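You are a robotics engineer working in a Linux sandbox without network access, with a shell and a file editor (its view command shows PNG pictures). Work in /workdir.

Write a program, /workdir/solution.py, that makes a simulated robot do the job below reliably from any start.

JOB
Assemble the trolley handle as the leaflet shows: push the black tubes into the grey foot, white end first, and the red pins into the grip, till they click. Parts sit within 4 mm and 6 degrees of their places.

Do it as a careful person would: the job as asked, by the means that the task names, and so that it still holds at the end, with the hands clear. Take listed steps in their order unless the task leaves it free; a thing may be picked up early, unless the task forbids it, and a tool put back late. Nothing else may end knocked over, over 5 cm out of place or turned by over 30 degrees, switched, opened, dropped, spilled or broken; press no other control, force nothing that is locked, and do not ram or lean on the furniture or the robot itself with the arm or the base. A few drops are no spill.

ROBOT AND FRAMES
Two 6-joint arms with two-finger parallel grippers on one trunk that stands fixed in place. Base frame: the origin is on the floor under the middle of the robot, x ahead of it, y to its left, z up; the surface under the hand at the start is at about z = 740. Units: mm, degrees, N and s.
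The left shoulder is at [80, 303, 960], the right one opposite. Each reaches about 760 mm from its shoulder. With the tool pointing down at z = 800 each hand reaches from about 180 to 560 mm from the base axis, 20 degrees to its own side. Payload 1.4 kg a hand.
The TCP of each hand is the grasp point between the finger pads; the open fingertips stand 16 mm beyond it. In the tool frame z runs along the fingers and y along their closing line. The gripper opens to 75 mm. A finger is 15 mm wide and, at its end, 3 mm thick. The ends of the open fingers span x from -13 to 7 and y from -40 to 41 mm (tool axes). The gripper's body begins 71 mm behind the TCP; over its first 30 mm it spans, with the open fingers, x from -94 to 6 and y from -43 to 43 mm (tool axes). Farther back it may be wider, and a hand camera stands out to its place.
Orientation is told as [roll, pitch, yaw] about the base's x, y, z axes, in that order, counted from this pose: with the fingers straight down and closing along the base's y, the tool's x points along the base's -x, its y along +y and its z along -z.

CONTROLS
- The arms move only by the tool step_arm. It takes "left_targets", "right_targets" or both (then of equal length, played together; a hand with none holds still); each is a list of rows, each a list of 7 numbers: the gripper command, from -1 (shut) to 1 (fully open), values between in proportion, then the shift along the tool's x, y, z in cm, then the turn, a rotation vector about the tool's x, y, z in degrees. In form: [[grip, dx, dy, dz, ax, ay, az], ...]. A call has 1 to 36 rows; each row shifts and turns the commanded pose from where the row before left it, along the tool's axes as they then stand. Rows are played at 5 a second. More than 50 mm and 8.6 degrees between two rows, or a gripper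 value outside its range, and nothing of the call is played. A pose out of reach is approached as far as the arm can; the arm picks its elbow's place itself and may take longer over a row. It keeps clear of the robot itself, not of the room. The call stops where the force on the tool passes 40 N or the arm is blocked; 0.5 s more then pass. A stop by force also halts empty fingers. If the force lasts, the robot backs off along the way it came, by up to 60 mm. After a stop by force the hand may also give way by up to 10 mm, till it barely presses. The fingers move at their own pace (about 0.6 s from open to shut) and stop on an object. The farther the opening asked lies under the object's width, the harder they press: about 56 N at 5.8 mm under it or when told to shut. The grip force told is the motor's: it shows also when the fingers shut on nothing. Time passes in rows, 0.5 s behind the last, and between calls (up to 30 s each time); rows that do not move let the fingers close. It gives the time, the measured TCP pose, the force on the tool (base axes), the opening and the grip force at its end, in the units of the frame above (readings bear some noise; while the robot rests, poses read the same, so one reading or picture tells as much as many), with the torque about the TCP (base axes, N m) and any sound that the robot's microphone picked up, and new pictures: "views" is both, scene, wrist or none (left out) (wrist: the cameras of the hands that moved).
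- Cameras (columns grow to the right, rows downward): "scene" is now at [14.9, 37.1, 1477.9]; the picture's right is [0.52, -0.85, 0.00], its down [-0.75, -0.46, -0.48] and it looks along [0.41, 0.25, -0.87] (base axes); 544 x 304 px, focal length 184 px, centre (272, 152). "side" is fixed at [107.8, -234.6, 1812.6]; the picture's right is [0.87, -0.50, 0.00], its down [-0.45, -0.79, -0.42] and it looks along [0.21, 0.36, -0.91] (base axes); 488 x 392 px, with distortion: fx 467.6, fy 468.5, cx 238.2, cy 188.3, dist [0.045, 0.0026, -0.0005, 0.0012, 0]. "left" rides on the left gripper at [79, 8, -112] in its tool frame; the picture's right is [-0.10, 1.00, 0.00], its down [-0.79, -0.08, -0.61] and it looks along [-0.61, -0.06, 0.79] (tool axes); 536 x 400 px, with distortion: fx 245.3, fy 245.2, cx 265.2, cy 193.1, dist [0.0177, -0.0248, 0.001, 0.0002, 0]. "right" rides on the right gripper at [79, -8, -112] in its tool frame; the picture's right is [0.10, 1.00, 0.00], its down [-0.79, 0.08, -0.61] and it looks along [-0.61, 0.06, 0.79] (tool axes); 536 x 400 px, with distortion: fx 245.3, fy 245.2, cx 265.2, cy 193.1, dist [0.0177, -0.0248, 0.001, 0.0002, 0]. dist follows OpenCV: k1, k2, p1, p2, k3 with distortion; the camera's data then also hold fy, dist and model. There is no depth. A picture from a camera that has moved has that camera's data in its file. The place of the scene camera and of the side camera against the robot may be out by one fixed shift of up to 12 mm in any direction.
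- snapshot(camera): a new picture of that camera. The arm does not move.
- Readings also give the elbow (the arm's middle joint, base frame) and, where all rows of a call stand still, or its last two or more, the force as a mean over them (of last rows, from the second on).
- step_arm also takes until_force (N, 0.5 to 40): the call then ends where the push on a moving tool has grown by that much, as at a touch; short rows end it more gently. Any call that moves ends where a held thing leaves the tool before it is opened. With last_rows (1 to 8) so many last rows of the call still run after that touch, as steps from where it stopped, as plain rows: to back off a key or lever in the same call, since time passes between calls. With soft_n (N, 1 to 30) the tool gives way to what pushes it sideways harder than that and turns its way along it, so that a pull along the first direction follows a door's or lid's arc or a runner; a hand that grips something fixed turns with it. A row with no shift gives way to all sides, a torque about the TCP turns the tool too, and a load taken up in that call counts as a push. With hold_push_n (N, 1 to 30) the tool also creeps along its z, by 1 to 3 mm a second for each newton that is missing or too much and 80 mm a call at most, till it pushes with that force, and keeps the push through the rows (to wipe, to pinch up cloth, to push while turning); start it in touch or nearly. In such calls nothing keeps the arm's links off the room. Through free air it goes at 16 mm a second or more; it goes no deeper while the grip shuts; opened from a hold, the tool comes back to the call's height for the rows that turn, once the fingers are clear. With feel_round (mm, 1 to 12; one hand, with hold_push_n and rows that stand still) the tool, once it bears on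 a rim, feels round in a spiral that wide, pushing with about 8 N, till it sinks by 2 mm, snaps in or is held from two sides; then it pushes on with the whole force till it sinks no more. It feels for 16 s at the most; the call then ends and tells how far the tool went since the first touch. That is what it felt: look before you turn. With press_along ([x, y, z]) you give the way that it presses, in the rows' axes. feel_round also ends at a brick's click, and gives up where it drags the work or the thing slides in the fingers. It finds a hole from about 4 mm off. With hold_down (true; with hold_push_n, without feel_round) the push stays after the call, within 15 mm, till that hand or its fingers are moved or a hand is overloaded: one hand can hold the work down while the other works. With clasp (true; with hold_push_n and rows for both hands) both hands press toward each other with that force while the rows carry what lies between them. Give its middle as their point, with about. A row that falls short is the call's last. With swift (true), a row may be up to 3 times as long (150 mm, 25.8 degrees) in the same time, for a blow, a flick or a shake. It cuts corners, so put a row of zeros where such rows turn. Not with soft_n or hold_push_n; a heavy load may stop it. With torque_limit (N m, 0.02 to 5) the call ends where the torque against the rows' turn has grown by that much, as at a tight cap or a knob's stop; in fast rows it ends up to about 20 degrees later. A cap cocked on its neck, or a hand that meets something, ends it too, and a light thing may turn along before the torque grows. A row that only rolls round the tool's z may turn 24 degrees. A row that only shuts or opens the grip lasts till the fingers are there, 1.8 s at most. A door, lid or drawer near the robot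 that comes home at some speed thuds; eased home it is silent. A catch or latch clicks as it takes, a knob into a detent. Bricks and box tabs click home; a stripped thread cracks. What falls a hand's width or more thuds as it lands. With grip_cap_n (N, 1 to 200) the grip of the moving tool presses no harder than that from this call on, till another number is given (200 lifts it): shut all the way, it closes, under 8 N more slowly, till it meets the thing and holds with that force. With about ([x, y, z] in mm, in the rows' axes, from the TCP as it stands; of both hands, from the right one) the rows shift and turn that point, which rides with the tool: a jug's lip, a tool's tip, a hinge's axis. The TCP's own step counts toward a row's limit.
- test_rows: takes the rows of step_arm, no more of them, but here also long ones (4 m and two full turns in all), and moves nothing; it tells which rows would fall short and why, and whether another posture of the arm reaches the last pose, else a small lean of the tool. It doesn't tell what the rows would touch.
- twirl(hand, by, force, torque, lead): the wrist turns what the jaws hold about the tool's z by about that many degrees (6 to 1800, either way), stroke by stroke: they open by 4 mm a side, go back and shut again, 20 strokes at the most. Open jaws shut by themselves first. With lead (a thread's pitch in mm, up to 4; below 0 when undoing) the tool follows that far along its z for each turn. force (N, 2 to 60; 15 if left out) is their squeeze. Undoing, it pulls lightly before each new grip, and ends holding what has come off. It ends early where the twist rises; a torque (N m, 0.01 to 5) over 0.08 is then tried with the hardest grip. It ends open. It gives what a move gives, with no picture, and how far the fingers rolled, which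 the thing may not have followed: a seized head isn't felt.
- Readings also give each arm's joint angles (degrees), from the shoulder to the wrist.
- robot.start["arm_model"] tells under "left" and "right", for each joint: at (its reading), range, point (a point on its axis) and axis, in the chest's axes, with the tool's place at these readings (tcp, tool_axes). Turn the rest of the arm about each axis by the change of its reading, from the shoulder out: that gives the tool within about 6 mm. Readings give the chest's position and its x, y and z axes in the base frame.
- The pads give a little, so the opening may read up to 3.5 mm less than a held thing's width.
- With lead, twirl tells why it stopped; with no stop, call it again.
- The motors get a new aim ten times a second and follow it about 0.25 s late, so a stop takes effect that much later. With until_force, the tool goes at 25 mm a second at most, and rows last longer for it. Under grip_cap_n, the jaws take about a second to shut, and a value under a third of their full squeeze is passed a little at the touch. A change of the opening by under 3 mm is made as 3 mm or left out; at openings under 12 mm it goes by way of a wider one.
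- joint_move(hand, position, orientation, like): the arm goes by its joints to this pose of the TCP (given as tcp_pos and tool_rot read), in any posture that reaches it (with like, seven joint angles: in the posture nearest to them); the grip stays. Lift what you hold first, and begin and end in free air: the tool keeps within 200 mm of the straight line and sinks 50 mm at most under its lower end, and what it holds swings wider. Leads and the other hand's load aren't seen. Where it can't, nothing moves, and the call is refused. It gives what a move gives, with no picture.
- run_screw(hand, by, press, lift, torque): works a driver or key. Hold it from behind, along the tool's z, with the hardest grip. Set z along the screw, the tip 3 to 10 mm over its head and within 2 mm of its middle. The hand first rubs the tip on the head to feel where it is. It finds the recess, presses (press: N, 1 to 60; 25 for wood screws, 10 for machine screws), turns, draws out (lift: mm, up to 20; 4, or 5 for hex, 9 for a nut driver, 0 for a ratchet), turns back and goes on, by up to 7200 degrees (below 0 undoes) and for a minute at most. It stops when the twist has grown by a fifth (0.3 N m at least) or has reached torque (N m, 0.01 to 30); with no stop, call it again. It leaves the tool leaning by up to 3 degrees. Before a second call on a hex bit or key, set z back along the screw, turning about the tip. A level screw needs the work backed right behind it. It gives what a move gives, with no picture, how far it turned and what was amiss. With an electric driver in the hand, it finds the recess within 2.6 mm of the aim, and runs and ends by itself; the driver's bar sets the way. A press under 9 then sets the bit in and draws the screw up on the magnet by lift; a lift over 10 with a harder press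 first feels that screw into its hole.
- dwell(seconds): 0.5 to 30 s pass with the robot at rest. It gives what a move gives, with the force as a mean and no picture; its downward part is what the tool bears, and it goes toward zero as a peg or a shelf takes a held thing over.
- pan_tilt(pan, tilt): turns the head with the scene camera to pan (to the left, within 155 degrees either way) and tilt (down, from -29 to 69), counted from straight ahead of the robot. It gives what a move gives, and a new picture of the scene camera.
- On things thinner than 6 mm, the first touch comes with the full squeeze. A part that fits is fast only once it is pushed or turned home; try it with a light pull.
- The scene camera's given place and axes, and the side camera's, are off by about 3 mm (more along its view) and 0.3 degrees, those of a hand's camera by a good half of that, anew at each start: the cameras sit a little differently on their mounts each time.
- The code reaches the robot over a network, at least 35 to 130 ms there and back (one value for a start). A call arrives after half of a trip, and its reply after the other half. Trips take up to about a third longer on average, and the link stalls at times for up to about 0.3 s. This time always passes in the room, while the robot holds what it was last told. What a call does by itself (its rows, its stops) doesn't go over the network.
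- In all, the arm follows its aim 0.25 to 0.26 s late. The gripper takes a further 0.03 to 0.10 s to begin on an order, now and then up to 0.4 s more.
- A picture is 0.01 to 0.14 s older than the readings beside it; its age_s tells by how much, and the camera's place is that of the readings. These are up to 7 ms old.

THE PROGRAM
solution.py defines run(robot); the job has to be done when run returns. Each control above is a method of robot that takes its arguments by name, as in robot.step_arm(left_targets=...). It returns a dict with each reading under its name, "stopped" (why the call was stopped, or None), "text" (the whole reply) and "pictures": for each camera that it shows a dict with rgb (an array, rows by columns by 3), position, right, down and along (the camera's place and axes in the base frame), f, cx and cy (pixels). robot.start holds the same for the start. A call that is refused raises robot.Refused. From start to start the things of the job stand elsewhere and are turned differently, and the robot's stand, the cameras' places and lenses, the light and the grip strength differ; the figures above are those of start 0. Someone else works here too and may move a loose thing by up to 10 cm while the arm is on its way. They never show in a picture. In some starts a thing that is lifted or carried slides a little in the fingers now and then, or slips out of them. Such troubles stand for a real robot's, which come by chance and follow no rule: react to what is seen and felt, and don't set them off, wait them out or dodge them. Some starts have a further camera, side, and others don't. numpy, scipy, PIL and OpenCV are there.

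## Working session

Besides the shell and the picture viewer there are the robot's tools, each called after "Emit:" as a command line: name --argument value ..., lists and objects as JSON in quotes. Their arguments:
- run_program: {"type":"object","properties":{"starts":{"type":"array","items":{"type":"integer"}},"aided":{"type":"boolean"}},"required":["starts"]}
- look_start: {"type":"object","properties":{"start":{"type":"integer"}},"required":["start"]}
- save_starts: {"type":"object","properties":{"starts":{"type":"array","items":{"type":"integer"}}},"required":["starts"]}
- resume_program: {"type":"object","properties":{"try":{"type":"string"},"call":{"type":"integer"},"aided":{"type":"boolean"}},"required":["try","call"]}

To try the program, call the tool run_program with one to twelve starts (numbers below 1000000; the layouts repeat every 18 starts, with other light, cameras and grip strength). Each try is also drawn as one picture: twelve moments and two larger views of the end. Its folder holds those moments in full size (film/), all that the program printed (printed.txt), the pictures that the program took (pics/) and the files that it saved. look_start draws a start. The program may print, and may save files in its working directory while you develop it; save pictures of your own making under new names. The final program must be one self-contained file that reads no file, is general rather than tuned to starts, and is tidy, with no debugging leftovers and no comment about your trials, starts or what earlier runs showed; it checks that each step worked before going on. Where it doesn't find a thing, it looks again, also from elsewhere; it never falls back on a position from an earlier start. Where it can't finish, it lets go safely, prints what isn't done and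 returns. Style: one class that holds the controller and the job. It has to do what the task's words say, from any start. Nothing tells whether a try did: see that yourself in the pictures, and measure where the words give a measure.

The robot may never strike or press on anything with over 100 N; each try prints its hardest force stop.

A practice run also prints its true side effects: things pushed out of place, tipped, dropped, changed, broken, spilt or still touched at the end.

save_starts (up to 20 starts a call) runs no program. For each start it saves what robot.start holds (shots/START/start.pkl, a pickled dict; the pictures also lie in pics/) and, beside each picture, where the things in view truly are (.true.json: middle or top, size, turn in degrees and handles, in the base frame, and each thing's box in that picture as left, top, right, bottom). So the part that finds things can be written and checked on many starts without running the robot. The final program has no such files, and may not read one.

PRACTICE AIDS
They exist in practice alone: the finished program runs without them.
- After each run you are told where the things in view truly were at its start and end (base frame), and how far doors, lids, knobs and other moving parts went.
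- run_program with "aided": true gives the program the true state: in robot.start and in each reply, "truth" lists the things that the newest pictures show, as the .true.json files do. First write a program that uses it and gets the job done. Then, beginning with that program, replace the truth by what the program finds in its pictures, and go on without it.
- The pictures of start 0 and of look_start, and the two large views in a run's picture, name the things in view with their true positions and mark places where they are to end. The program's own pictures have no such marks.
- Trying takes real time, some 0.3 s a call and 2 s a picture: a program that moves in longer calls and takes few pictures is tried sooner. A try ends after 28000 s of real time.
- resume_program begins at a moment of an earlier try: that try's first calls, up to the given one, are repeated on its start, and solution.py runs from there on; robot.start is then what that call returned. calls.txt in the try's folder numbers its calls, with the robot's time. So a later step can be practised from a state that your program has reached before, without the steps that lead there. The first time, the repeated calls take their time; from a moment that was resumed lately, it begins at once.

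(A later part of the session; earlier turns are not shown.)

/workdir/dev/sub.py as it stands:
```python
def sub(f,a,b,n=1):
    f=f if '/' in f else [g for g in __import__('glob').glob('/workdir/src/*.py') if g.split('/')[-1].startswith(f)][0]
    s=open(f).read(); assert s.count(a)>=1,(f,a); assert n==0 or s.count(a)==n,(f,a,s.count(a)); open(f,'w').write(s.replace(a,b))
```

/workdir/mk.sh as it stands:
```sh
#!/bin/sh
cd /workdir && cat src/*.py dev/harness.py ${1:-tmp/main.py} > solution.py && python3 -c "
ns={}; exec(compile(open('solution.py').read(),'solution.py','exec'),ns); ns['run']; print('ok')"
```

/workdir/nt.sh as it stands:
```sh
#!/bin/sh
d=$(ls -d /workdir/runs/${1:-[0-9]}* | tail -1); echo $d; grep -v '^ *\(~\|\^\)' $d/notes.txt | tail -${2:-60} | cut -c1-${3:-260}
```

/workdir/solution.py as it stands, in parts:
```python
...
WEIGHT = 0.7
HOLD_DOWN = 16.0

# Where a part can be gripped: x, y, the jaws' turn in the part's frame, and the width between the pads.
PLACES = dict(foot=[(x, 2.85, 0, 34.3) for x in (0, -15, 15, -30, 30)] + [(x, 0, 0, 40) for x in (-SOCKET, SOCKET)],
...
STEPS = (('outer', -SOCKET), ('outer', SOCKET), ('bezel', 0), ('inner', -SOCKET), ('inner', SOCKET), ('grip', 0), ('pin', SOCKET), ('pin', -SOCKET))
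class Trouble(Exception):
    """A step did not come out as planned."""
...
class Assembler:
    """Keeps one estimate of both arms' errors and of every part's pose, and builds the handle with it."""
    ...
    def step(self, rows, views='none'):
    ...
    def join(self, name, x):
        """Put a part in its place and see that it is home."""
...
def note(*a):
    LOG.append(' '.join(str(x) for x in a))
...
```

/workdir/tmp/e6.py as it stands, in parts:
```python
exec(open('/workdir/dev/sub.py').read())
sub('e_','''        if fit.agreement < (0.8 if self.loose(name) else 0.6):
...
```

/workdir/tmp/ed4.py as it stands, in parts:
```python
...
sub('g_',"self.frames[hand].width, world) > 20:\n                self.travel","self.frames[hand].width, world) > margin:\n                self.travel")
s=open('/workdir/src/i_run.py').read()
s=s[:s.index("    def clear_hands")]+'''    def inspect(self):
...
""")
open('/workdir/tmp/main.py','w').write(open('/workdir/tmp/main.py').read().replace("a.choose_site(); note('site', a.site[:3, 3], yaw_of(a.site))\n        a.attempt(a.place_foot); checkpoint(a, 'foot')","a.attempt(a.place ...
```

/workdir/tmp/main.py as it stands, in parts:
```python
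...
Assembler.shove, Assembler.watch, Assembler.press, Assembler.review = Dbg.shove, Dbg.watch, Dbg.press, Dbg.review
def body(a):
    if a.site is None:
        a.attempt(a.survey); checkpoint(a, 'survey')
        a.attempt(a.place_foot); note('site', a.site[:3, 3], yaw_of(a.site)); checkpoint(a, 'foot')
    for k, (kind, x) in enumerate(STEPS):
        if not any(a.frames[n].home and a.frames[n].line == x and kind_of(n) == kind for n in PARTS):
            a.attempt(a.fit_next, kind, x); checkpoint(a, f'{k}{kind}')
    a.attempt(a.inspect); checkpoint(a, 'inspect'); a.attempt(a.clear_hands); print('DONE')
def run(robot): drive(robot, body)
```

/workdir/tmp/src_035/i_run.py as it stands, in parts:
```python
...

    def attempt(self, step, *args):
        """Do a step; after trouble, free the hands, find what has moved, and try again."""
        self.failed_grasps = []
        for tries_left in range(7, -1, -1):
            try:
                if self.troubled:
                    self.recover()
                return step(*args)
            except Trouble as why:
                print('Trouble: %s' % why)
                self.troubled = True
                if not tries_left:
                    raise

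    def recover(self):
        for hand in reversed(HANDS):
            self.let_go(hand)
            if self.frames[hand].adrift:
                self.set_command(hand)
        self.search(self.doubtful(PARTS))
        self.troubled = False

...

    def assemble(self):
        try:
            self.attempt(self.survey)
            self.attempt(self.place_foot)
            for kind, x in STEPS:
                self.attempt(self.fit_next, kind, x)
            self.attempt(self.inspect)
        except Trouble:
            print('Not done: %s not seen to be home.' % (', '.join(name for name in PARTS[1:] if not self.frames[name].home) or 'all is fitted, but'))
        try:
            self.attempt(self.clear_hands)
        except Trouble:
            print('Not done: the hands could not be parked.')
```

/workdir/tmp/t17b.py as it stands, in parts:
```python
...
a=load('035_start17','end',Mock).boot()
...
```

```bash
cd /workdir && cat src/c_vision.py
```

```text
# ---------------------------------------------------------------- pictures

GAMMA = 2.2
CELL = 2.5
GRID = np.stack(np.meshgrid(np.arange(40, 900, CELL), np.arange(-760, 760, CELL), indexing='ij'), -1)


def cell_of(points):
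    cells = np.round((np.asarray(points)[..., :2] - GRID[0, 0]) / CELL).astype(int)
    return np.clip(cells[..., 0], 0, GRID.shape[0] - 1), np.clip(cells[..., 1], 0, GRID.shape[1] - 1)


def outline_of(cells):
    """The convex outline, in mm, of grid cells as OpenCV lists them."""
    return GRID[tuple(cv2.approxPolyDP(cv2.convexHull(cells), 0.8, True)[:, 0, ::-1].T)]


def ramp(value, start, end):
    return np.clip((value - start) / (end - start), 0, 1).astype(np.float32)


def make_view(picture):
    pose = shift(*picture['position'])
    u, _, v = np.linalg.svd(np.c_[picture['right'], picture['down'], picture['along']])
    pose[:3, :3] = u @ v
    rgb = picture['rgb'].astype(np.float32)
    return NS(rgb=rgb, pose=pose, size=np.array(rgb.shape[1::-1]), maps={}, dist=np.asarray(picture.get('dist', np.zeros(5)), float),
              focal=np.array([picture['f'], picture.get('fy', picture['f'])]), centre=np.array([picture['cx'], picture['cy']]) - 0.5)


def read_colours(view, bare):
    """Sort the pixels by colour, against the mat's as it shows where the table is expected to be bare."""
    soft = cv2.GaussianBlur(view.rgb, (0, 0), 0.6)
    logs = np.log(soft + 8)
    blue, red, light = logs[..., 2] - logs[..., 0], logs[..., 0] - logs[..., 1], logs.mean(2)
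    lit = light > np.log(45)
    sample = bare & lit if (bare & lit).sum() > 500 else lit
    sample = sample & (blue >= np.percentile(blue[sample], 40))
    blue, light = blue - np.median(blue[sample]), light - np.median(light[sample])
    grey = (blue < -0.15) & (light > -1.2)
    depth = np.clip(-np.median(blue[grey]), 0.25, 0.6) if grey.sum() > 500 else 0.35
    red = red - (np.median(red[grey]) if grey.sum() > 500 else 0)
    plain = ((np.abs(blue) < 0.2 * depth) & (np.abs(light) < 0.45)).astype(np.float32)
    near = cv2.blur(np.dstack([light * plain, plain]), (41, 41))
    view.light = light - near[..., 0] / (near[..., 1] + 0.05)
    view.warmth = -blue / depth
    view.mat = ramp(np.maximum(1.6 * view.warmth, 0) + 1.25 * np.abs(view.light), 0.9, 0.45)
    view.red = ramp(red, 0.08, 0.4) * ramp(view.warmth * depth - red, depth + 0.15, depth)
    view.shades = np.dstack([view.rgb.mean(2), 0.7 * (soft[..., 2] - soft[..., 0]), view.rgb[..., 0] - view.rgb[..., 1]]).astype(np.float32)


def project(view, points):
    """Pixels of points given in the camera's frame."""
    z = np.maximum(points[..., 2], 1.0)
    x, y = points[..., 0] / z, points[..., 1] / z
    r2 = np.minimum(x * x + y * y, 2.6)
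    k1, k2, p1, p2, k3 = view.dist
    radial = 1 + r2 * (k1 + r2 * (k2 + r2 * k3))
    bent = np.stack([x * radial + 2 * p1 * x * y + p2 * (r2 + 2 * x * x), y * radial + p1 * (r2 + 2 * y * y) + 2 * p2 * x * y], -1)
    return bent * view.focal + view.centre


def paint(view, solids, T, canvas=None):
    """Fill the outlines of convex solids whose frame stands at T in the camera's."""
    if canvas is None:
        canvas = np.zeros(view.rgb.shape[:2], np.uint8)
    for solid in solids:
        p = apply(T, solid)
        ahead, behind = p[p[:, 2] > 8], p[p[:, 2] <= 8]
        if len(ahead) and len(behind):
            a, b = np.repeat(ahead, len(behind), 0), np.tile(behind, (len(ahead), 1))
            ahead = np.vstack([ahead, a + (b - a) * ((a[:, 2] - 8) / (a[:, 2] - b[:, 2]))[:, None]])
        if len(ahead):
            cv2.fillConvexPoly(canvas, cv2.convexHull(np.clip(project(view, ahead) * 8, -1e5, 1e5).astype(np.int32)), 1, shift=3)
    return canvas


def grown(mask, radius):
    return cv2.dilate(mask.astype(np.uint8), cv2.getStructuringElement(cv2.MORPH_ELLIPSE, (2 * radius + 1, 2 * radius + 1)))


def lookup(image, pixels):
    out = cv2.remap(image, pixels.reshape(len(pixels), -1, 2).astype(np.float32), None, cv2.INTER_LINEAR, borderValue=0)
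    return out.reshape(pixels.shape[:-1] + image.shape[2:])


def pixel_rates(view, T, points):
    """How the points' pixels move with a twist of their frame."""
    p = apply(T, points)
    by_shift = np.stack([(project(view, p + 0.2 * way) - project(view, p)) / 0.2 for way in T[:3, :3].T], 2)
    return np.concatenate([by_shift, np.radians(np.cross(points[:, None], by_shift))], 2)


def visible_edges(view, shape, T, others=()):
    """The edge points that the camera sees of a shape at T; others lists (solids, pose, margin) of what may hide them."""
    eye = inv(T)[:3, 3]
    sight = eye - shape.point
    distance = np.linalg.norm(sight, axis=1)
    facing = np.einsum('nk,njk->nj', sight / distance[:, None], shape.faces)
    rim = (facing[:, 0] * facing[:, 1] < 0) & ~shape.hollow
    p = apply(T, shape.point)
    pixel = project(view, p)
    ok = np.where(shape.smooth, rim, facing.max(1) > np.where(shape.drawn, 0.25, 0.02))
    ok &= (p[:, 2] > 25) & (pixel > 5).all(1) & (pixel < view.size - 6).all(1)
    if shape.colour == 'silver':
        ok &= (shape.point[:, 2] > shape.rest - 0.1) | (np.abs(shape.point[:, 1]) > shape.boxes[0][3] - 0.1)
    i = np.flatnonzero(ok)
    for body, pose, margin in others:
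        if len(i):
            back = inv(pose)
            i = i[~ray_hits(body, back[:3, 3], apply(back, p[i]), 1 - 1 / distance[i], margin)]
    if len(i):
        i = i[~ray_hits(shape.body, eye, shape.point[i], 1 - 0.6 / distance[i], -0.1)]
    tangent = (project(view, apply(T, shape.point[i] + 0.2 * shape.along[i])) - pixel[i]) / 0.2
    span = np.linalg.norm(tangent, axis=1)
    i, tangent, span = i[span > 0.05], tangent[span > 0.05], span[span > 0.05]
    if len(i) < 6:
        return None
    tangent /= span[:, None]
    normal = np.c_[-tangent[:, 1], tangent[:, 0]]
    across = (np.c_[normal / view.focal, np.zeros(len(i))] * p[i, 2:]) @ T[:3, :3]
    solid = [ray_hits(shape.outline, eye, shape.point[i] + s * 1.2 * across, 9.0) for s in (1, -1)]
    normal[solid[0] & ~solid[1]] *= -1
    return NS(index=i, point=shape.point[i], pixel=pixel[i], normal=normal, tangent=tangent, border=solid[0] != solid[1], length=span * shape.length[i],
              grazing=(facing[i].max(1) < 0.25) & ~shape.smooth[i])


def ground_of(view, shape):
    """How much each pixel looks like the ground that this shape stands out from."""
    return 1 - view.red if shape.colour == 'red' else view.mat


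def edge_map(view, shape, blur):
    """Per pixel the slope of the ground and the doubled direction of any edge, both about 1 on a clean edge."""
    key = (shape.colour == 'red', blur)
    if key not in view.maps:
        ground = ground_of(view, shape)
        dx, dy = (cv2.Sobel(view.shades[..., :2], cv2.CV_32F, a, b) / 8 for a, b in ((1, 0), (0, 1)))
        power = (dx * dx + dy * dy).sum(2) + 20
        layers = [cv2.Sobel(ground, cv2.CV_32F, a, b) / 8 for a, b in ((1, 0), (0, 1))]
        layers += [(dx * dx - dy * dy).sum(2) / power / 3, (2 * dx * dy).sum(2) / power / 3]
        view.maps[key] = cv2.GaussianBlur(np.dstack(layers), (0, 0), blur) * np.float32(2.5 * np.hypot(blur, 1))
    return view.maps[key]


def search_pose(view, shape, T, edges, spread):
    """The twist, within a covariance, that lays these edges best on the picture's: sampling from coarse to fine."""
    rng = np.random.default_rng(0)
    weight = edges.length * np.where(edges.border, 1, 0.4)
    k = rng.choice(len(weight), 240, p=weight / weight.sum())
    point, normal = edges.point[k], edges.normal[k]
    wanted = np.c_[normal * edges.border[k, None], 0.5 * (normal[:, 0] ** 2 - normal[:, 1] ** 2), normal.prod(1)].astype(np.float32)
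    rates = pixel_rates(view, T, point)
    across = np.einsum('nk,nkj->nj', normal, rates)
    width = np.sqrt(np.einsum('ni,ij,nj->n', across, spread, across).mean())
    whiten = np.linalg.inv(np.linalg.cholesky(spread))
    best, cloud, count = np.zeros((1, 6)), spread, 2500 if width > 4 else 500
    for blur in [b for b in (6.0, 4.0, 2.5) if b < width / 1.5][:3] + [1.5, 1.0, 1.0]:
        twists = np.vstack([best, best[rng.integers(len(best), size=count)] + rng.multivariate_normal(np.zeros(6), cloud, count)])
        moved = point + twists[:, None, :3] + np.cross(np.radians(twists[:, None, 3:]), point)
        pixels = project(view, apply(T, moved).astype(np.float32))
        score = np.einsum('mnk,nk->m', lookup(edge_map(view, shape, blur), pixels), wanted) / len(k) - 0.004 * ((twists @ whiten.T) ** 2).sum(1)
        order = np.argsort(-score)
        best, count = twists[order[:6]], 500
        cloud = 0.5 * np.cov(twists[order[:25]].T) + 0.001 * spread
    return best[0]


def match_edges(view, shape, edges, reach, crowded):
    """For each edge point the offset to the picture's nearest edge along its normal, and a weight."""
    steps = np.arange(-reach - 2.5, reach + 2.6, 0.5)
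    line = edges.pixel[:, None] + steps[None, :, None] * edges.normal[:, None]
    shades = sum(lookup(view.shades, line + t * edges.tangent[:, None]) for t in (-1.2, 0, 1.2)) / 3
    slope = (shades[:, 7:-3] - shades[:, 3:-7]) / 2
    linear = (np.maximum(shades[..., 0], 1) / 128) ** GAMMA * 64 / GAMMA
    strength, sharp = np.hypot(slope[..., 0], slope[..., 1]), np.hypot(linear[:, 7:-3] - linear[:, 3:-7], 0.5 * slope[..., 1])
    if shape.colour == 'red':
        strength = sharp = np.maximum(-slope[..., 2], 0) * edges.border[:, None]
    steps = steps[5:-5]
    peak = np.zeros(sharp.shape, bool)
    peak[:, 1:-1] = (sharp[:, 1:-1] >= sharp[:, :-2]) & (sharp[:, 1:-1] > sharp[:, 2:])
    trust = peak * (strength > 2) * strength ** 2 / (strength ** 2 + 25)
    rows, k = np.arange(len(trust)), np.clip((trust * np.exp(-(steps / reach) ** 2)).argmax(1), 1, len(steps) - 2)
    a, b, c = (sharp[rows, k + j] for j in (-1, 0, 1))
    offset = np.clip(steps[k] + 0.25 * (a - c) / np.minimum(a - 2 * b + c, -1e-6), -reach, reach)
    gaps = edges.pixel[:, None] - edges.pixel[None]
    aside, ahead = (np.abs(np.einsum('ijk,ik->ij', gaps, way)) for way in (edges.normal, edges.tangent))
    twin = ((aside > 0.3) & (aside < 2.2) & (ahead < edges.length / 2 + 0.5) & (np.abs(edges.normal @ edges.normal.T) > 0.9)).any(1)
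    weight = trust[rows, k] * edges.length * np.where(twin, 0.3 * edges.border, 1) * np.where(crowded, 0.5, 1)
    return offset, weight


def fit_pose(view, shape, T, spread, others, clutter):
    """Refine a shape's pose on the picture's edges. Gives the twist, its information, and how well the outline and a tube's ends agree."""
    twist, prior = np.zeros(6), np.linalg.inv(spread)
    edges = visible_edges(view, shape, T, others)
    if edges is None:
        return None
    across = np.einsum('nk,nkj->nj', edges.normal, pixel_rates(view, T, edges.point))
    if np.einsum('ni,ij,nj->n', across, spread, across).max() > 1:
        twist = search_pose(view, shape, T, edges, spread)
    for reach in (3.0, 2.0, 1.5):
        now = T @ from_twist(twist)
        edges = visible_edges(view, shape, now, others)
        if edges is None:
            return None
        outside = edges.pixel + 3 * edges.normal
        crowded = lookup(clutter, outside) > 0
        offset, weight = match_edges(view, shape, edges, reach, crowded)
        across = np.einsum('nk,nkj->nj', edges.normal, pixel_rates(view, now, edges.point))
        step = np.zeros(6)
        for _ in range(3):
            w = weight / (1 + ((offset - across @ step) / (0.3 * reach)) ** 2) ** 2
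            information = across.T @ (across * w[:, None])
            pull = across.T @ (w * offset) + information @ twist
            step = np.linalg.solve(information + prior, pull) - twist
        twist = twist + step
    clear = edges.border & (~crowded | (shape.colour == 'red'))
    ground = ground_of(view, shape)
    contrast = lookup(ground, outside) - lookup(ground, edges.pixel - 2 * edges.normal)
    met = (weight > 0) & (np.abs(offset - across @ step) < 1)
    shown = met | (contrast > 0.5)
    seen = (edges.length * np.where(edges.grazing & ~shown, 0.3, 1))[clear].sum()
    ends = [edges.length * (clear & (np.abs(shape.along[edges.index, 1]) < 0.1) & (s * edges.point[:, 1] > 100)) for s in (1, -1)]
    sharp = met & (weight > 0.5 * edges.length) | (contrast > 0.5)
    return NS(twist=twist, information=information, pull=pull, seen=seen, length=edges.length.sum(),
              ends=min([end @ sharp / end.sum() for end in ends if end.sum() > 12], default=1),
              agreement=edges.length[clear & shown].sum() / max(seen, 1e-6),
              support=(edges.length * met).sum() / edges.length.sum())


def top_view(view, camera, image, height):
    """A picture as it falls on the level plane at some height over the table."""
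    points = apply(inv(camera), np.dstack([GRID, np.full(GRID.shape[:2], TABLE + height)]))
    return lookup(image.astype(np.float32), np.where(points[..., 2:] > 20, project(view, points), -9))


def footprint(shape, T, canvas, origin=GRID[0, 0], value=1):
    for box in shape.boxes:
        corners = (apply(T, block(box[:2], box[2:], [0]))[:, :2] - origin) / CELL
        cv2.fillConvexPoly(canvas, cv2.convexHull(np.round(corners[:, ::-1] * 16).astype(np.int32)), value, shift=4)
    return canvas


def stencil(shape, yaw, ring):
    """Weights of the cells inside a footprint and of those in a band round it."""
    half = int((np.abs(shape.boxes).max() * 1.15 + ring) / CELL) + 2
    cells = np.stack(np.meshgrid(*[np.arange(-half, half + 1) * CELL] * 2, indexing='ij'), -1) @ turn('z', yaw)[:2, :2]
    gap = np.min([np.maximum(np.maximum(b[0] - cells[..., 0], cells[..., 0] - b[1]), np.maximum(b[2] - cells[..., 1], cells[..., 1] - b[3]))
                  for b in shape.boxes], 0)
    inside, band = ramp(gap, 0.5, -2.0), ramp(gap, 0, 2.5) * ramp(gap, ring + 1, ring - 1)
    return inside / inside.sum(), band / band.sum()


def find_shape(view, camera, shape, usable):
    """Where on the table a shape's outline fits the picture best: a list of (score, pose)."""
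    wood = ramp(view.warmth, 1.4, 1.9) * (1 - view.red)
    neutral = (1 - view.mat) * (1 - view.red) * (1 - wood)
    solid = {'dark': neutral * np.maximum(ramp(view.light, 0.1, -0.15), 0.3), 'silver': neutral * ramp(view.light, -0.3, 0),
             'red': view.red, 'wood': wood}[shape.colour]
    heights = {'silver': [2 * shape.rest], 'red': [shape.rest]}.get(shape.colour, [0, 2 * shape.rest])
    known = np.min([top_view(view, camera, usable, h) for h in heights], 0)
    filled = np.min([top_view(view, camera, solid, h) for h in heights], 0) * known
    rows, columns = np.nonzero(cv2.blur(filled, (3, 3)) > 0.3)
    if not len(rows):
        return []
    window = np.s_[max(rows.min() - 20, 0):rows.max() + 20, max(columns.min() - 20, 0):columns.max() + 20]
    around = filled if shape.colour != 'red' else np.maximum(filled, cv2.blur(top_view(view, camera, 1 - view.mat, 0), (25, 25)) * known - 0.25)
    evidence, bare = (filled + 0.3 * (1 - known))[window], (around + 0.15 * (1 - known))[window]
    ring = 4 if shape.colour == 'red' else 8

    def scores(yaw):
        inside, band = stencil(shape, yaw, ring)
        return cv2.filter2D(evidence, -1, inside, borderType=cv2.BORDER_CONSTANT) - cv2.filter2D(bare, -1, band, borderType=cv2.BORDER_CONSTANT)

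    mirrored = len(shape.boxes) == 1
    yaws = np.arange(-90, 90, 2.5) if mirrored else np.arange(-180, 180, 15.0 if shape.colour == 'red' else 4.0)
    best, best_yaw = np.full(evidence.shape, -9, np.float32), np.zeros(evidence.shape)
    for yaw in yaws:
        score = scores(yaw)
        best_yaw[score > best] = yaw
        best = np.maximum(best, score)
    found = []
    for _ in range(5):
        cell = np.unravel_index(best.argmax(), best.shape)
        T = flat(*GRID[window][cell], TABLE + shape.rest, best_yaw[cell])
        found.append((float(best[cell]), T))
        best[grown(footprint(shape, T, np.zeros(best.shape, np.uint8), GRID[window][0, 0]), 6) > 0] = -9
    return found
```

```bash
cd /workdir && head -c 900 runs/037_start17/calls.txt; echo; ls runs/037_start17/pics | head -4; nproc; free -g | head -2; df -h /workdir | tail -1; du -sh runs; ./nt.sh 037 400 200 | sed -n '8,40p'
```

```text
1 0.5 s test_rows
2 2.7 s step_arm
3 2.8 s test_rows
4 6.3 s step_arm
5 7.6 s pan_tilt
6 14.2 s step_arm
7 14.3 s test_rows
8 17.9 s step_arm
9 18.7 s step_arm
10 19.8 s test_rows
11 22.0 s step_arm
12 22.7 s step_arm
13 23.6 s test_rows
14 28.0 s step_arm
15 28.8 s step_arm
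16 29.4 s test_rows
17 34.4 s step_arm
18 35.8 s step_arm
19 35.9 s test_rows
20 41.9 s step_arm
21 42.6 s step_arm
22 43.4 s test_rows
23 47.6 s step_arm
24 48.3 s step_arm
25 49.1 s test_rows
26 52.5 s step_arm
27 53.2 s step_arm
28 53.5 s test_rows
29 58.7 s step_arm
30 59.5 s step_arm
31 59.9 s test_rows
32 63.4 s step_arm
33 64.2 s step_arm
34 64.8 s test_rows
35 69.6 s step_arm
36 70.4 s step_arm
37 70.8 s test_rows
38 75.2 s step_arm
39 75.3 s test_rows
40 79.0 s step_arm
41 79.8 s step_arm
42 80.3 s test_rows
43 84.0 s step_arm
44 85.1 s pan_tilt
45 85.3 s test_rows
46 88.1 s step_arm
47 88.8 s step_arm
48 89
1007_right.json
1007_right.png
1009_right.json
1009_right.png
2
               total        used        free      shared  buff/cache   available
Mem:               3           0           3           0           0           3
/dev/vda        252G  4.9G   77G   6% /
3.3G	runs
[837 1270s] grasp right pin 2
[852 1295s] engage pin 2 65.0
     true [  65.2 -258.    42. ] yaw 120.0 -9.0 z [779.0, 811.0] [740.0, 766.0] est [  65.6 -259.2   39.9] sd [0.63, 3.02, 1.3, 4.15, 0.5, 2.01]
     true [  65. -257.   34.] yaw 120.0 -9.0 z [771.0, 803.0] [740.0, 766.0] est [  65.7 -258.3   31.9] sd [0.62, 2.88, 1.28, 4.12, 0.51, 2.0]
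shove 20 0 [858] off [ 1.2 20.6  0.3] rot [ 0.  -0.1 -0.6] FR [0.1, 0.1, 0.9] FL [0.8, 0.3, 1.0] w 0.0 13.4
shove 14 0.3 [859] off [ 1.1 19.7 -1.2] rot [-0.5 -0.1 -0.2] FR [-1.3, -0.2, 2.7] FL [1.1, -0.4, 0.7] w 0.0 13.4
shove 8 4 [860] off [ 2.9 19.8 -2.6] rot [-1.9 -0.5 -0.8] FR [-1.2, 1.7, 3.8] FL [0.5, -0.7, -0.3] w 0.0 13.4
     true [  68.  -256.5   28. ] yaw 121.0 -9.0 z [766.0, 797.0] [740.0, 766.0] est [  68.2 -257.8   26.2] sd [0.64, 2.75, 1.28, 4.18, 0.55, 2.0]
shove 28 0 [862] off [ 1.6 29.7 -1.3] rot [-0.5 -0.1 -0.4] FR [1.1, -0.1, -1.1] FL [0.2, 0.2, 0.3] w 0.0 13.4
     true [  68.  -256.5   37. ] yaw 120.0 -9.0 z [774.0, 806.0] [740.0, 766.0] est [  68.1 -257.5   35.3] sd [0.65, 2.64, 1.26, 4.16, 0.57, 2.0]
     true [  66.  -256.8   36. ] yaw 120.0 -9.0 z [773.0, 805.0] [740.0, 766.0] est [  66.  -258.    34.2] sd [0.65, 2.59, 1.25, 4.14, 0.57, 1.99]
shove 20 0 [870] off [ 0.8 19.8 -0.3] rot [-0.1  0.  -0.2] FR [-1.5, -0.3, 1.2] FL [0.0, -0.1, 0.5] w 0.0 13.4
shove 14 0.3 [871] off [ 1.1 19.5 -0.3] rot [-0.1 -0.1 -0.2] FR [0.0, 1.2, 2.0] FL [-0.3, -0.5, 0.8] w 0.0 13.4
shove 8 4 [872] off [ 0.6 17.9 -2.8] rot [-1.1 -0.1 -0.5] FR [-2.5, 0.6, 0.6] FL [-0.4, -0.1, 0.5] w 0.0 13.4
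     true [  67.3 -258.7   26. ] yaw 120.0 -9.0 z [763.0, 795.0] [740.0, 766.0] est [  67.  -259.2   23.7] sd [0.66, 2.53, 1.25, 4.17, 0.61, 2.0]
shove 28 0 [874] off [ 1.7 30.4 -1.2] rot [-0.4 -0.  -0.3] FR [0.2, 0.1, -0.6] FL [-0.1, 0.0, -0.4] w 0.0 13.4
     true [  68.  -256.5   38. ] yaw 120.0 -9.0 z [775.0, 807.0] [740.0, 766.0] est [  68.  -257.6   35.8] sd [0.67, 2.48, 1.24, 4.16, 0.62, 2.0]
     true [  65. -257.   35.] yaw 120.0 -9.0 z [772.0, 804.0] [740.0, 766.0] est [  64.7 -257.7   32.5] sd [0.66, 2.44, 1.24, 4.14, 0.63, 2.0]
     true [  65. -257.   34.] yaw 120.0 -9.0 z [771.0, 803.0] [740.0, 766.0] est [  64.9 -257.1   31.9] sd [0.65, 2.39, 1.23, 4.13, 0.64, 2.0]
shove 20 0 [884] off [-3.5 19.9  0.5] rot [-0.5 -0.1  0.8] FR [-1.0, -1.0, 2.0] FL [1.0, 0.5, 1.1] w 0.0 13.4
shove 14 0.3 [885] off [-3.3 20.1 -2.6] rot [-1.   0.   0.7] FR [-1.1, 0.3, 3.2] FL [-0.4, 0.2, 0.1] w 0.0 13.4
     true [  64.3 -259.1   29. ] yaw 120.0 -9.0 z [766.0, 797.0] [740.0, 766.0] est [  63.2 -260.1   26.1] sd [0.66, 2.36, 1.24, 4.17, 0.66, 2.01]
shove 28 0 [887] off [-1.7 27.7 -0.6] rot [-0.4  0.   0.4] FR [-0.4, -0.3, -1.6] FL [-0.5, -0.5, -0.7] w 0.0 13.4
     true [  66.1 -257.8   35. ] yaw 120.0 -9.0 z [772.0, 804.0] [740.0, 766.0] est [  65.2 -258.3   33.1] sd [0.67, 2.33, 1.25, 4.19, 0.68, 2.01]
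     true [  68.  -256.5   35. ] yaw 120.0 -9.0 z [772.0, 804.0] [740.0, 766.0] est [  67.6 -256.6   32.6] sd [0.66, 2.29, 1.23, 4.15, 0.68, 2.01]
shove 20 0 [892] off [ 2.4 19.9 -0.3] rot [-0.2 -0.   0. ] FR [-0.2, 0.3, 0.5] FL [0.4, 0.0, 0.8] w 0.0 13.4
shove 14 0.3 [893] off [ 2.5 19.3 -1.3] rot [-0.7 -0.1  0. ] FR [-1.4, 0.6, 3.6] FL [0.1, -1.0, 0.8] w 0.0 13.4
shove 8 4 [894] off [ 2.6 19.5 -3.1] rot [-1.8 -0.2  0.2] FR [-2.6, 0.0, 3.3] FL [-0.2, -0.3, 0.8] w 0.0 13.4
     true [  69.3 -258.3   28. ] yaw 120.0 -9.0 z [766.0, 797.0] [740.0, 766.0] est [  68.8 -258.3   25.6] sd [0.68, 2.26, 1.25, 4.21, 0.71, 2.02]
shove 28 0 [896] off [-0.2 28.5 -1.7] rot [-0.8 -0.2  0.6] FR [0.2, 0.1, -1.0] FL [-0.8, 0.9, -0.5] w 0.0 13.4
     true [  67.3 -258.7   37. ] yaw 120.0 -9.0 z [774.0, 805.0] [740.0, 766.0] est [  66.6 -258.7   34.1] sd [0.68, 2.23, 1.25, 4.23, 0.73, 2.02]
     true [  66.5 -259.8   37. ] yaw 119.0 -9.0 z [774.0, 806.0] [740.0, 766.0] est [  65.3 -258.6   34.4] sd [0.68, 2.2, 1.25, 4.21, 0.73, 2.02]
     true [  65.5 -260.    35. ] yaw 119.0 -9.0 z [772.0, 804.0] [740.0, 766.0] est [  64.6 -258.9   32.6] sd [0.67, 2.18, 1.24, 4.2, 0.74, 2.03]
```

```bash
cd /workdir && cat > tmp/e1.py <<'E'
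exec(open('/workdir/dev/sub.py').read())
s=open('/workdir/src/i_run.py').read()
i=s.index("    def assemble(self):")
s=s[:i]+'''    def assemble(self):
        steps = [('finding the parts', self.survey), ('placing the foot', self.place_foot)]
        steps += [('fitting the %s at %d mm' % step, self.fit_next, *step) for step in STEPS]
        steps += [('checking the handle', self.inspect)]
        while steps and self.attempt(*steps[0][1:]):
            steps.pop(0)
        undone = [step[0] for step in steps] + ['parking the hands'] * (not self.attempt(self.clear_hands))
        print('Not done: %s.' % ', '.join(undone) if undone else 'The handle is assembled.')
'''
i=s.index("    def attempt("); j=s.index("    def recover(")
s=s[:i]+'''    def attempt(self, step, *args):
        """Do a step; after trouble, free the hands, find what has moved, and try again. Tells whether it came off."""
        self.failed_grasps = []
        for _ in range(TRIES):
            try:
                if self.troubled:
                    self.recover()
                step(*args)
                return True
            except (Trouble, ValueError, cv2.error) as why:
                print('Trouble: %s' % why)
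                self.troubled = True
        return False

'''+s[j:]
open('/workdir/src/i_run.py','w').write(s)
sub('d_',"HOLD_DOWN = 16.0\n","HOLD_DOWN = 16.0\nTRIES = 8\n")
sub('/workdir/tmp/main.py',"def body(a):\n","""def must(a, *args):
    if not a.attempt(*args): raise Trouble('gave up')
_pr = print
def print(*x):
    _pr(*x)
    if sys.exc_info()[0]: note('   at', sys.exc_info()[0].__name__, ' > '.join(f'{f.name}:{f.lineno}' for f in traceback.extract_tb(sys.exc_info()[2]) if f.name != 'g'))
def body(a):
""")
s=open('/workdir/tmp/main.py').read(); i=s.index('def body(a)'); s=s[:i]+s[i:].replace('a.attempt(','must(a, '); open('/workdir/tmp/main.py','w').write(s)
E
python3 tmp/e1.py; tail -12 tmp/main.py; cat > final.sh <<'E'
#!/bin/sh
cd /workdir && { cat src/*.py; printf '\n\ndef run(robot):\n    Assembler(robot).assemble()\n'; } > solution.py && python3 -c "
ns={}; exec(compile(open('solution.py').read(),'solution.py','exec'),ns); ns['run']; print('ok')"
E
chmod +x final.sh; ./mk.sh
```

```text
def print(*x):
    _pr(*x)
    if sys.exc_info()[0]: note('   at', sys.exc_info()[0].__name__, ' > '.join(f'{f.name}:{f.lineno}' for f in traceback.extract_tb(sys.exc_info()[2]) if f.name != 'g'))
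def body(a):
    if a.site is None:
        must(a, a.survey); checkpoint(a, 'survey')
        must(a, a.place_foot); note('site', a.site[:3, 3], yaw_of(a.site)); checkpoint(a, 'foot')
    for k, (kind, x) in enumerate(STEPS):
        if not any(a.frames[n].home and a.frames[n].line == x and kind_of(n) == kind for n in PARTS):
            must(a, a.fit_next, kind, x); checkpoint(a, f'{k}{kind}')
    must(a, a.inspect); checkpoint(a, 'inspect'); must(a, a.clear_hands); print('DONE')
def run(robot): drive(robot, body)
ok
```

Emit:
run_program --starts '[108,109,110,111,112,113,114,115,116,117,118,119]' --aided true

```text
start 108: the program ran to its end; ended at 1139 s after 691 calls; force stops 0; side effects: none; picture: runs/038_start108/film.png
truly, at the start (base frame, mm): handle foot middle [447.0, 342.0, 753.0], turned -30.0 degrees; guide bezel middle [420.0, 470.0, 753.0], turned -14.0 degrees; inner tube middle [224.0, -28.0, 747.0], turned 4.0 degrees; inner tube middle [300.0, -50.0, 747.0], turned -4.0 degrees; hand grip middle [427.0, 51.0, 753.0], turned 79.0 degrees; outer tube middle [232.0, 252.0, 749.0], turned 0.0 degrees; outer tube middle [289.0, 264.0, 749.0], turned 4.0 degrees; lock pin middle [417.0, -194.0, 748.0], turned -60.0 degrees; lock pin middle [506.0, -32.0, 748.0], turned -4.0 degrees; pin block middle [278.0, -315.0, 750.0], turned -90.0 degrees
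truly, at the end (base frame, mm): handle foot middle [431.0, 211.0, 753.0], turned 5.0 degrees; guide bezel middle [449.0, -7.0, 753.0], turned 5.0 degrees; inner tube middle [507.0, 79.0, 753.0], turned 5.0 degrees; inner tube middle [378.0, 69.0, 753.0], turned 5.0 degrees; hand grip middle [455.0, -71.0, 753.0], turned -85.0 degrees; outer tube middle [504.0, 109.0, 753.0], turned 5.0 degrees; outer tube middle [375.0, 99.0, 753.0], turned 5.0 degrees; lock pin middle [388.0, -51.0, 760.0], turned -73.0 degrees; lock pin middle [517.0, -40.0, 759.0], turned -50.0 degrees; pin block middle [278.0, -315.0, 750.0], turned -90.0 degrees
DONE

start 109: the program ran to its end; ended at 1128 s after 737 calls; force stops 1, the hardest at 40 N; side effects: none; picture: runs/038_start109/film.png
truly, at the start (base frame, mm): handle foot middle [491.0, 398.0, 753.0], turned -16.0 degrees; guide bezel middle [458.0, 533.0, 753.0], turned -6.0 degrees; inner tube middle [297.0, -14.0, 747.0], turned 9.0 degrees; inner tube middle [354.0, -50.0, 747.0], turned 0.0 degrees; hand grip middle [476.0, 44.0, 753.0], turned -93.0 degrees; outer tube middle [288.0, 354.0, 749.0], turned 8.0 degrees; outer tube middle [354.0, 338.0, 749.0], turned 3.0 degrees; lock pin middle [531.0, -208.0, 748.0], turned -173.0 degrees; lock pin middle [412.0, -120.0, 748.0], turned 177.0 degrees; pin block middle [328.0, -265.0, 750.0], turned -90.0 degrees
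truly, at the end (base frame, mm): handle foot middle [450.0, 310.0, 753.0], turned -9.0 degrees; guide bezel middle [418.0, 94.0, 753.0], turned -9.0 degrees; inner tube middle [366.0, 184.0, 753.0], turned -9.0 degrees; inner tube middle [494.0, 164.0, 753.0], turned -9.0 degrees; hand grip middle [407.0, 30.0, 753.0], turned -99.0 degrees; outer tube middle [370.0, 214.0, 753.0], turned -9.0 degrees; outer tube middle [498.0, 194.0, 753.0], turned -9.0 degrees; lock pin middle [476.0, 46.0, 759.0], turned -91.0 degrees; lock pin middle [347.0, 65.0, 759.0], turned 179.0 degrees; pin block middle [328.0, -265.0, 750.0], turned -90.0 degrees
Trouble: stopped in row 8 (right hand): the force on the tool passed its limit at 40 N (the readings are from after the stop); the commanded pose is now the measured one
DONE

start 110: the program ran to its end; ended at 1187 s after 719 calls; force stops 0; side effects: none; picture: runs/038_start110/film.png
truly, at the start (base frame, mm): handle foot middle [543.0, 220.0, 753.0], turned 22.0 degrees; guide bezel middle [651.0, 332.0, 753.0], turned 16.0 degrees; inner tube middle [343.0, -202.0, 747.0], turned 4.0 degrees; inner tube middle [511.0, -90.0, 747.0], turned -2.0 degrees; hand grip middle [594.0, -425.0, 753.0], turned 122.0 degrees; outer tube middle [320.0, 194.0, 749.0], turned -2.0 degrees; outer tube middle [409.0, 244.0, 749.0], turned 2.0 degrees; lock pin middle [571.0, -194.0, 748.0], turned -114.0 degrees; lock pin middle [452.0, -325.0, 748.0], turned 159.0 degrees; pin block middle [378.0, -415.0, 750.0], turned -90.0 degrees
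truly, at the end (base frame, mm): handle foot middle [462.0, 258.0, 753.0], turned -3.0 degrees; guide bezel middle [450.0, 40.0, 753.0], turned -3.0 degrees; inner tube middle [390.0, 125.0, 753.0], turned -3.0 degrees; inner tube middle [519.0, 117.0, 753.0], turned -3.0 degrees; hand grip middle [447.0, -25.0, 753.0], turned -93.0 degrees; outer tube middle [391.0, 155.0, 753.0], turned -3.0 degrees; outer tube middle [521.0, 147.0, 753.0], turned -3.0 degrees; lock pin middle [513.0, -3.0, 759.0], turned 7.0 degrees; lock pin middle [383.0, 4.0, 760.0], turned 169.0 degrees; pin block middle [378.0, -415.0, 750.0], turned -90.0 degrees
DONE

start 111: the program ran to its end; ended at 1144 s after 688 calls; force stops 0; side effects: none; picture: runs/038_start111/film.png
truly, at the start (base frame, mm): handle foot middle [507.0, 272.0, 753.0], turned 3.0 degrees; guide bezel middle [515.0, 407.0, 753.0], turned -31.0 degrees; inner tube middle [300.0, -167.0, 747.0], turned 6.0 degrees; inner tube middle [480.0, -142.0, 747.0], turned -14.0 degrees; hand grip middle [687.0, -431.0, 753.0], turned 56.0 degrees; outer tube middle [280.0, 231.0, 749.0], turned -6.0 degrees; outer tube middle [344.0, 164.0, 749.0], turned -2.0 degrees; lock pin middle [481.0, -322.0, 748.0], turned -113.0 degrees; lock pin middle [613.0, -303.0, 748.0], turned 116.0 degrees; pin block middle [328.0, -365.0, 750.0], turned -90.0 degrees
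truly, at the end (base frame, mm): handle foot middle [497.0, 243.0, 753.0], turned -6.0 degrees; guide bezel middle [475.0, 25.0, 753.0], turned -5.0 degrees; inner tube middle [419.0, 112.0, 753.0], turned -6.0 degrees; inner tube middle [548.0, 100.0, 753.0], turned -6.0 degrees; hand grip middle [469.0, -39.0, 753.0], turned -96.0 degrees; outer tube middle [551.0, 129.0, 753.0], turned -6.0 degrees; outer tube middle [421.0, 142.0, 753.0], turned -6.0 degrees; lock pin middle [407.0, -7.0, 759.0], turned 167.0 degrees; lock pin middle [536.0, -20.0, 759.0], turned -87.0 degrees; pin block middle [328.0, -365.0, 750.0], turned -90.0 degrees
Trouble: stopped in row 5 (right hand): the held thing left the tool; the commanded pose is now the measured one
DONE

start 112: the program ran to its end; ended at 1332 s after 809 calls; force stops 0; side effects: none; picture: runs/038_start112/film.png
truly, at the start (base frame, mm): handle foot middle [569.0, 263.0, 753.0], turned 0.0 degrees; guide bezel middle [467.0, 373.0, 753.0], turned 35.0 degrees; inner tube middle [311.0, -28.0, 747.0], turned 2.0 degrees; inner tube middle [474.0, -84.0, 747.0], turned -3.0 degrees; hand grip middle [586.0, -345.0, 753.0], turned -2.0 degrees; outer tube middle [323.0, 251.0, 749.0], turned 6.0 degrees; outer tube middle [405.0, 179.0, 749.0], turned -8.0 degrees; lock pin middle [451.0, -367.0, 748.0], turned -13.0 degrees; lock pin middle [599.0, -72.0, 748.0], turned -10.0 degrees; pin block middle [378.0, -315.0, 750.0], turned -90.0 degrees
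truly, at the end (base frame, mm): handle foot middle [480.0, 262.0, 753.0], turned -4.0 degrees; guide bezel middle [464.0, 45.0, 753.0], turned -4.0 degrees; inner tube middle [405.0, 130.0, 753.0], turned -4.0 degrees; inner tube middle [535.0, 120.0, 753.0], turned -4.0 degrees; hand grip middle [460.0, -21.0, 753.0], turned -94.0 degrees; outer tube middle [407.0, 160.0, 753.0], turned -4.0 degrees; outer tube middle [537.0, 150.0, 753.0], turned -4.0 degrees; lock pin middle [397.0, 10.0, 759.0], turned -39.0 degrees; lock pin middle [526.0, 0.0, 759.0], turned -100.0 degrees; pin block middle [378.0, -315.0, 750.0], turned -90.0 degrees
Trouble: the pin 1 has moved
DONE

start 113: the program ran to its end; ended at 2109 s after 1535 calls; force stops 1, the hardest at 40 N; side effects: none; picture: runs/038_start113/film.png
truly, at the start (base frame, mm): handle foot middle [463.0, 338.0, 753.0], turned 18.0 degrees; guide bezel middle [390.0, 505.0, 753.0], turned 17.0 degrees; inner tube middle [242.0, -12.0, 747.0], turned 9.0 degrees; inner tube middle [359.0, -69.0, 747.0], turned 10.0 degrees; hand grip middle [443.0, -338.0, 753.0], turned 66.0 degrees; outer tube middle [242.0, 364.0, 749.0], turned 5.0 degrees; outer tube middle [324.0, 217.0, 749.0], turned -2.0 degrees; lock pin middle [476.0, -121.0, 748.0], turned 160.0 degrees; lock pin middle [377.0, 107.0, 748.0], turned -169.0 degrees; pin block middle [278.0, -265.0, 750.0], turned -90.0 degrees
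truly, at the end (base frame, mm): handle foot middle [388.0, 324.0, 753.0], turned 2.0 degrees; guide bezel middle [397.0, 106.0, 753.0], turned 3.0 degrees; inner tube middle [329.0, 184.0, 753.0], turned 2.0 degrees; inner tube middle [459.0, 189.0, 753.0], turned 2.0 degrees; hand grip middle [400.0, 41.0, 753.0], turned -88.0 degrees; outer tube middle [328.0, 214.0, 753.0], turned 2.0 degrees; outer tube middle [458.0, 220.0, 753.0], turned 2.0 degrees; lock pin middle [392.0, 250.0, 746.0], turned 65.0 degrees; pin block middle [278.0, -265.0, 750.0], turned -90.0 degrees; leaflet middle [726.0, 74.0, 873.0], turned -100.0 degrees
Trouble: stopped in row 4 (left hand): the force on the tool passed its limit at 40 N (the readings are from after the stop); the commanded pose is now the measured one
Trouble: cannot get the pin 1 into the right hand
Trouble: cannot get the pin 1 into the right hand
Trouble: cannot get the pin 1 into the right hand
Trouble: cannot get the pin 1 into the right hand
Trouble: cannot get the pin 1 into the right hand
Trouble: cannot get the pin 1 into the right hand
Trouble: cannot get the pin 1 into the right hand
EXC Trouble('gave up') drive:2012 > body:2054 > must:2043

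start 114: the program ran to its end; ended at 1171 s after 693 calls; force stops 0; side effects: none; picture: runs/038_start114/film.png
truly, at the start (base frame, mm): handle foot middle [555.0, 182.0, 753.0], turned -3.0 degrees; guide bezel middle [596.0, 364.0, 753.0], turned -12.0 degrees; inner tube middle [344.0, -136.0, 747.0], turned 2.0 degrees; inner tube middle [403.0, -100.0, 747.0], turned -5.0 degrees; hand grip middle [533.0, -121.0, 753.0], turned 138.0 degrees; outer tube middle [331.0, 193.0, 749.0], turned -1.0 degrees; outer tube middle [387.0, 228.0, 749.0], turned 6.0 degrees; lock pin middle [481.0, -277.0, 748.0], turned -103.0 degrees; lock pin middle [341.0, -335.0, 748.0], turned 11.0 degrees; pin block middle [378.0, -415.0, 750.0], turned -90.0 degrees
truly, at the end (base frame, mm): handle foot middle [474.0, 229.0, 753.0], turned 1.0 degrees; guide bezel middle [477.0, 9.0, 753.0], turned 1.0 degrees; inner tube middle [411.0, 90.0, 753.0], turned 1.0 degrees; inner tube middle [541.0, 92.0, 753.0], turned 1.0 degrees; hand grip middle [478.0, -55.0, 753.0], turned -89.0 degrees; outer tube middle [410.0, 121.0, 753.0], turned 1.0 degrees; outer tube middle [540.0, 123.0, 753.0], turned 1.0 degrees; lock pin middle [543.0, -28.0, 760.0], turned -64.0 degrees; lock pin middle [413.0, -30.0, 759.0], turned 133.0 degrees; pin block middle [378.0, -415.0, 750.0], turned -90.0 degrees
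Trouble: the bezel is not home
DONE

start 115: the program ran to its end; ended at 1336 s after 2716 calls; force stops 0; side effects: none; picture: runs/038_start115/film.png
truly, at the start (base frame, mm): handle foot middle [381.0, 379.0, 753.0], turned 36.0 degrees; guide bezel middle [419.0, 513.0, 753.0], turned -26.0 degrees; inner tube middle [182.0, -19.0, 747.0], turned 10.0 degrees; inner tube middle [250.0, -33.0, 747.0], turned -3.0 degrees; hand grip middle [372.0, 79.0, 753.0], turned -71.0 degrees; outer tube middle [196.0, 387.0, 749.0], turned -1.0 degrees; outer tube middle [252.0, 335.0, 749.0], turned 4.0 degrees; lock pin middle [498.0, -97.0, 748.0], turned 102.0 degrees; lock pin middle [498.0, 63.0, 748.0], turned 4.0 degrees; pin block middle [228.0, -265.0, 750.0], turned -90.0 degrees
truly, at the end (base frame, mm): handle foot middle [398.0, 318.0, 753.0], turned -4.0 degrees; guide bezel middle [384.0, 101.0, 753.0], turned -4.0 degrees; inner tube middle [167.0, -17.0, 747.0], turned 4.0 degrees; inner tube middle [324.0, 185.0, 753.0], turned -4.0 degrees; hand grip middle [410.0, -301.0, 753.0], turned -95.0 degrees; outer tube middle [456.0, 207.0, 753.0], turned -4.0 degrees; outer tube middle [326.0, 215.0, 753.0], turned -4.0 degrees; lock pin middle [498.0, -97.0, 748.0], turned 102.0 degrees; lock pin middle [528.0, -219.0, 746.0], turned 165.0 degrees; pin block middle [228.0, -265.0, 750.0], turned -90.0 degrees
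Trouble: the inner 2 has moved
Trouble: the inner 2 has moved
Trouble: the inner 2 is not where it was
Trouble: the jaws did not close on the inner 2
Trouble: out of reach
Trouble: out of reach
Trouble: out of reach
Trouble: out of reach
EXC Trouble('gave up') drive:2012 > body:2054 > must:2043

start 116: the program ran to its end; ended at 1269 s after 801 calls; force stops 0; side effects: none; picture: runs/038_start116/film.png
truly, at the start (base frame, mm): handle foot middle [500.0, 203.0, 753.0], turned 32.0 degrees; guide bezel middle [606.0, 382.0, 753.0], turned 13.0 degrees; inner tube middle [290.0, -64.0, 747.0], turned 12.0 degrees; inner tube middle [382.0, -191.0, 747.0], turned 0.0 degrees; hand grip middle [502.0, -282.0, 753.0], turned 133.0 degrees; outer tube middle [278.0, 215.0, 749.0], turned -4.0 degrees; outer tube middle [361.0, 193.0, 749.0], turned 0.0 degrees; lock pin middle [271.0, -433.0, 748.0], turned -8.0 degrees; lock pin middle [502.0, -115.0, 748.0], turned -35.0 degrees; pin block middle [328.0, -365.0, 750.0], turned -90.0 degrees
truly, at the end (base frame, mm): handle foot middle [453.0, 268.0, 753.0], turned 2.0 degrees; guide bezel middle [461.0, 51.0, 753.0], turned 2.0 degrees; inner tube middle [393.0, 129.0, 753.0], turned 2.0 degrees; inner tube middle [523.0, 134.0, 753.0], turned 2.0 degrees; hand grip middle [464.0, -14.0, 753.0], turned -88.0 degrees; outer tube middle [392.0, 159.0, 753.0], turned 2.0 degrees; outer tube middle [522.0, 164.0, 753.0], turned 2.0 degrees; lock pin middle [398.0, 9.0, 760.0], turned -88.0 degrees; lock pin middle [528.0, 14.0, 760.0], turned -55.0 degrees; pin block middle [328.0, -365.0, 750.0], turned -90.0 degrees
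Trouble: the outer 2 has moved
DONE

start 117: the program ran to its end; ended at 1202 s after 691 calls; force stops 0; side effects: none; picture: runs/038_start117/film.png
truly, at the start (base frame, mm): handle foot middle [593.0, 332.0, 753.0], turned 38.0 degrees; guide bezel middle [473.0, 443.0, 753.0], turned -1.0 degrees; inner tube middle [345.0, -126.0, 747.0], turned 3.0 degrees; inner tube middle [425.0, -87.0, 747.0], turned -10.0 degrees; hand grip middle [612.0, -419.0, 753.0], turned 121.0 degrees; outer tube middle [326.0, 248.0, 749.0], turned -7.0 degrees; outer tube middle [453.0, 272.0, 749.0], turned 7.0 degrees; lock pin middle [620.0, -133.0, 748.0], turned -75.0 degrees; lock pin middle [497.0, -97.0, 748.0], turned -121.0 degrees; pin block middle [378.0, -315.0, 750.0], turned -90.0 degrees
truly, at the end (base frame, mm): handle foot middle [469.0, 259.0, 753.0], turned -6.0 degrees; guide bezel middle [447.0, 41.0, 753.0], turned -6.0 degrees; inner tube middle [520.0, 116.0, 753.0], turned -6.0 degrees; inner tube middle [391.0, 129.0, 753.0], turned -6.0 degrees; hand grip middle [441.0, -22.0, 753.0], turned -96.0 degrees; outer tube middle [393.0, 159.0, 753.0], turned -6.0 degrees; outer tube middle [523.0, 146.0, 753.0], turned -6.0 degrees; lock pin middle [508.0, -3.0, 759.0], turned -92.0 degrees; lock pin middle [379.0, 10.0, 759.0], turned -152.0 degrees; pin block middle [378.0, -315.0, 750.0], turned -90.0 degrees
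DONE

start 118: the program ran to its end; ended at 1482 s after 1434 calls; force stops 0; side effects: none; picture: runs/038_start118/film.png
truly, at the start (base frame, mm): handle foot middle [379.0, 319.0, 753.0], turned 10.0 degrees; guide bezel middle [391.0, 522.0, 753.0], turned 19.0 degrees; inner tube middle [304.0, 19.0, 747.0], turned -5.0 degrees; inner tube middle [176.0, -14.0, 747.0], turned 2.0 degrees; hand grip middle [437.0, -21.0, 753.0], turned 20.0 degrees; outer tube middle [183.0, 254.0, 749.0], turned -9.0 degrees; outer tube middle [255.0, 330.0, 749.0], turned 3.0 degrees; lock pin middle [459.0, -223.0, 748.0], turned -142.0 degrees; lock pin middle [233.0, -139.0, 748.0], turned -55.0 degrees; pin block middle [228.0, -265.0, 750.0], turned -90.0 degrees; leaflet middle [657.0, 147.0, 873.0], turned -79.0 degrees
truly, at the end (base frame, mm): handle foot middle [379.0, 332.0, 753.0], turned 0.0 degrees; guide bezel middle [379.0, 113.0, 753.0], turned 0.0 degrees; inner tube middle [444.0, 195.0, 753.0], turned 0.0 degrees; inner tube middle [314.0, 195.0, 753.0], turned 0.0 degrees; hand grip middle [379.0, 49.0, 753.0], turned -90.0 degrees; outer tube middle [314.0, 225.0, 753.0], turned 0.0 degrees; outer tube middle [444.0, 225.0, 753.0], turned 0.0 degrees; lock pin middle [314.0, 75.0, 760.0], turned -37.0 degrees; lock pin middle [444.0, 75.0, 759.0], turned -15.0 degrees; pin block middle [228.0, -265.0, 750.0], turned -90.0 degrees
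DONE

start 119: the program ran to its end; ended at 1096 s after 693 calls; force stops 0; side effects: none; picture: runs/038_start119/film.png
truly, at the start (base frame, mm): handle foot middle [480.0, 286.0, 753.0], turned -21.0 degrees; guide bezel middle [498.0, 415.0, 753.0], turned -8.0 degrees; inner tube middle [284.0, -107.0, 747.0], turned -2.0 degrees; inner tube middle [441.0, -185.0, 747.0], turned 5.0 degrees; hand grip middle [585.0, -374.0, 753.0], turned 165.0 degrees; outer tube middle [290.0, 286.0, 749.0], turned -3.0 degrees; outer tube middle [357.0, 157.0, 749.0], turned 3.0 degrees; lock pin middle [498.0, -172.0, 748.0], turned -130.0 degrees; lock pin middle [559.0, -87.0, 748.0], turned -68.0 degrees; pin block middle [328.0, -365.0, 750.0], turned -90.0 degrees
truly, at the end (base frame, mm): handle foot middle [417.0, 305.0, 753.0], turned 1.0 degrees; guide bezel middle [420.0, 86.0, 753.0], turned 1.0 degrees; inner tube middle [354.0, 166.0, 753.0], turned 1.0 degrees; inner tube middle [484.0, 168.0, 753.0], turned 1.0 degrees; hand grip middle [421.0, 22.0, 753.0], turned -89.0 degrees; outer tube middle [354.0, 197.0, 753.0], turned 1.0 degrees; outer tube middle [484.0, 198.0, 753.0], turned 1.0 degrees; lock pin middle [356.0, 46.0, 760.0], turned 169.0 degrees; lock pin middle [486.0, 48.0, 760.0], turned -50.0 degrees; pin block middle [328.0, -365.0, 750.0], turned -90.0 degrees
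Trouble: stopped in row 7 (right hand): the held thing left the tool; the commanded pose is now the measured one
Trouble: stopped in row 7 (right hand): the held thing left the tool; the commanded pose is now the measured one
DONE
```

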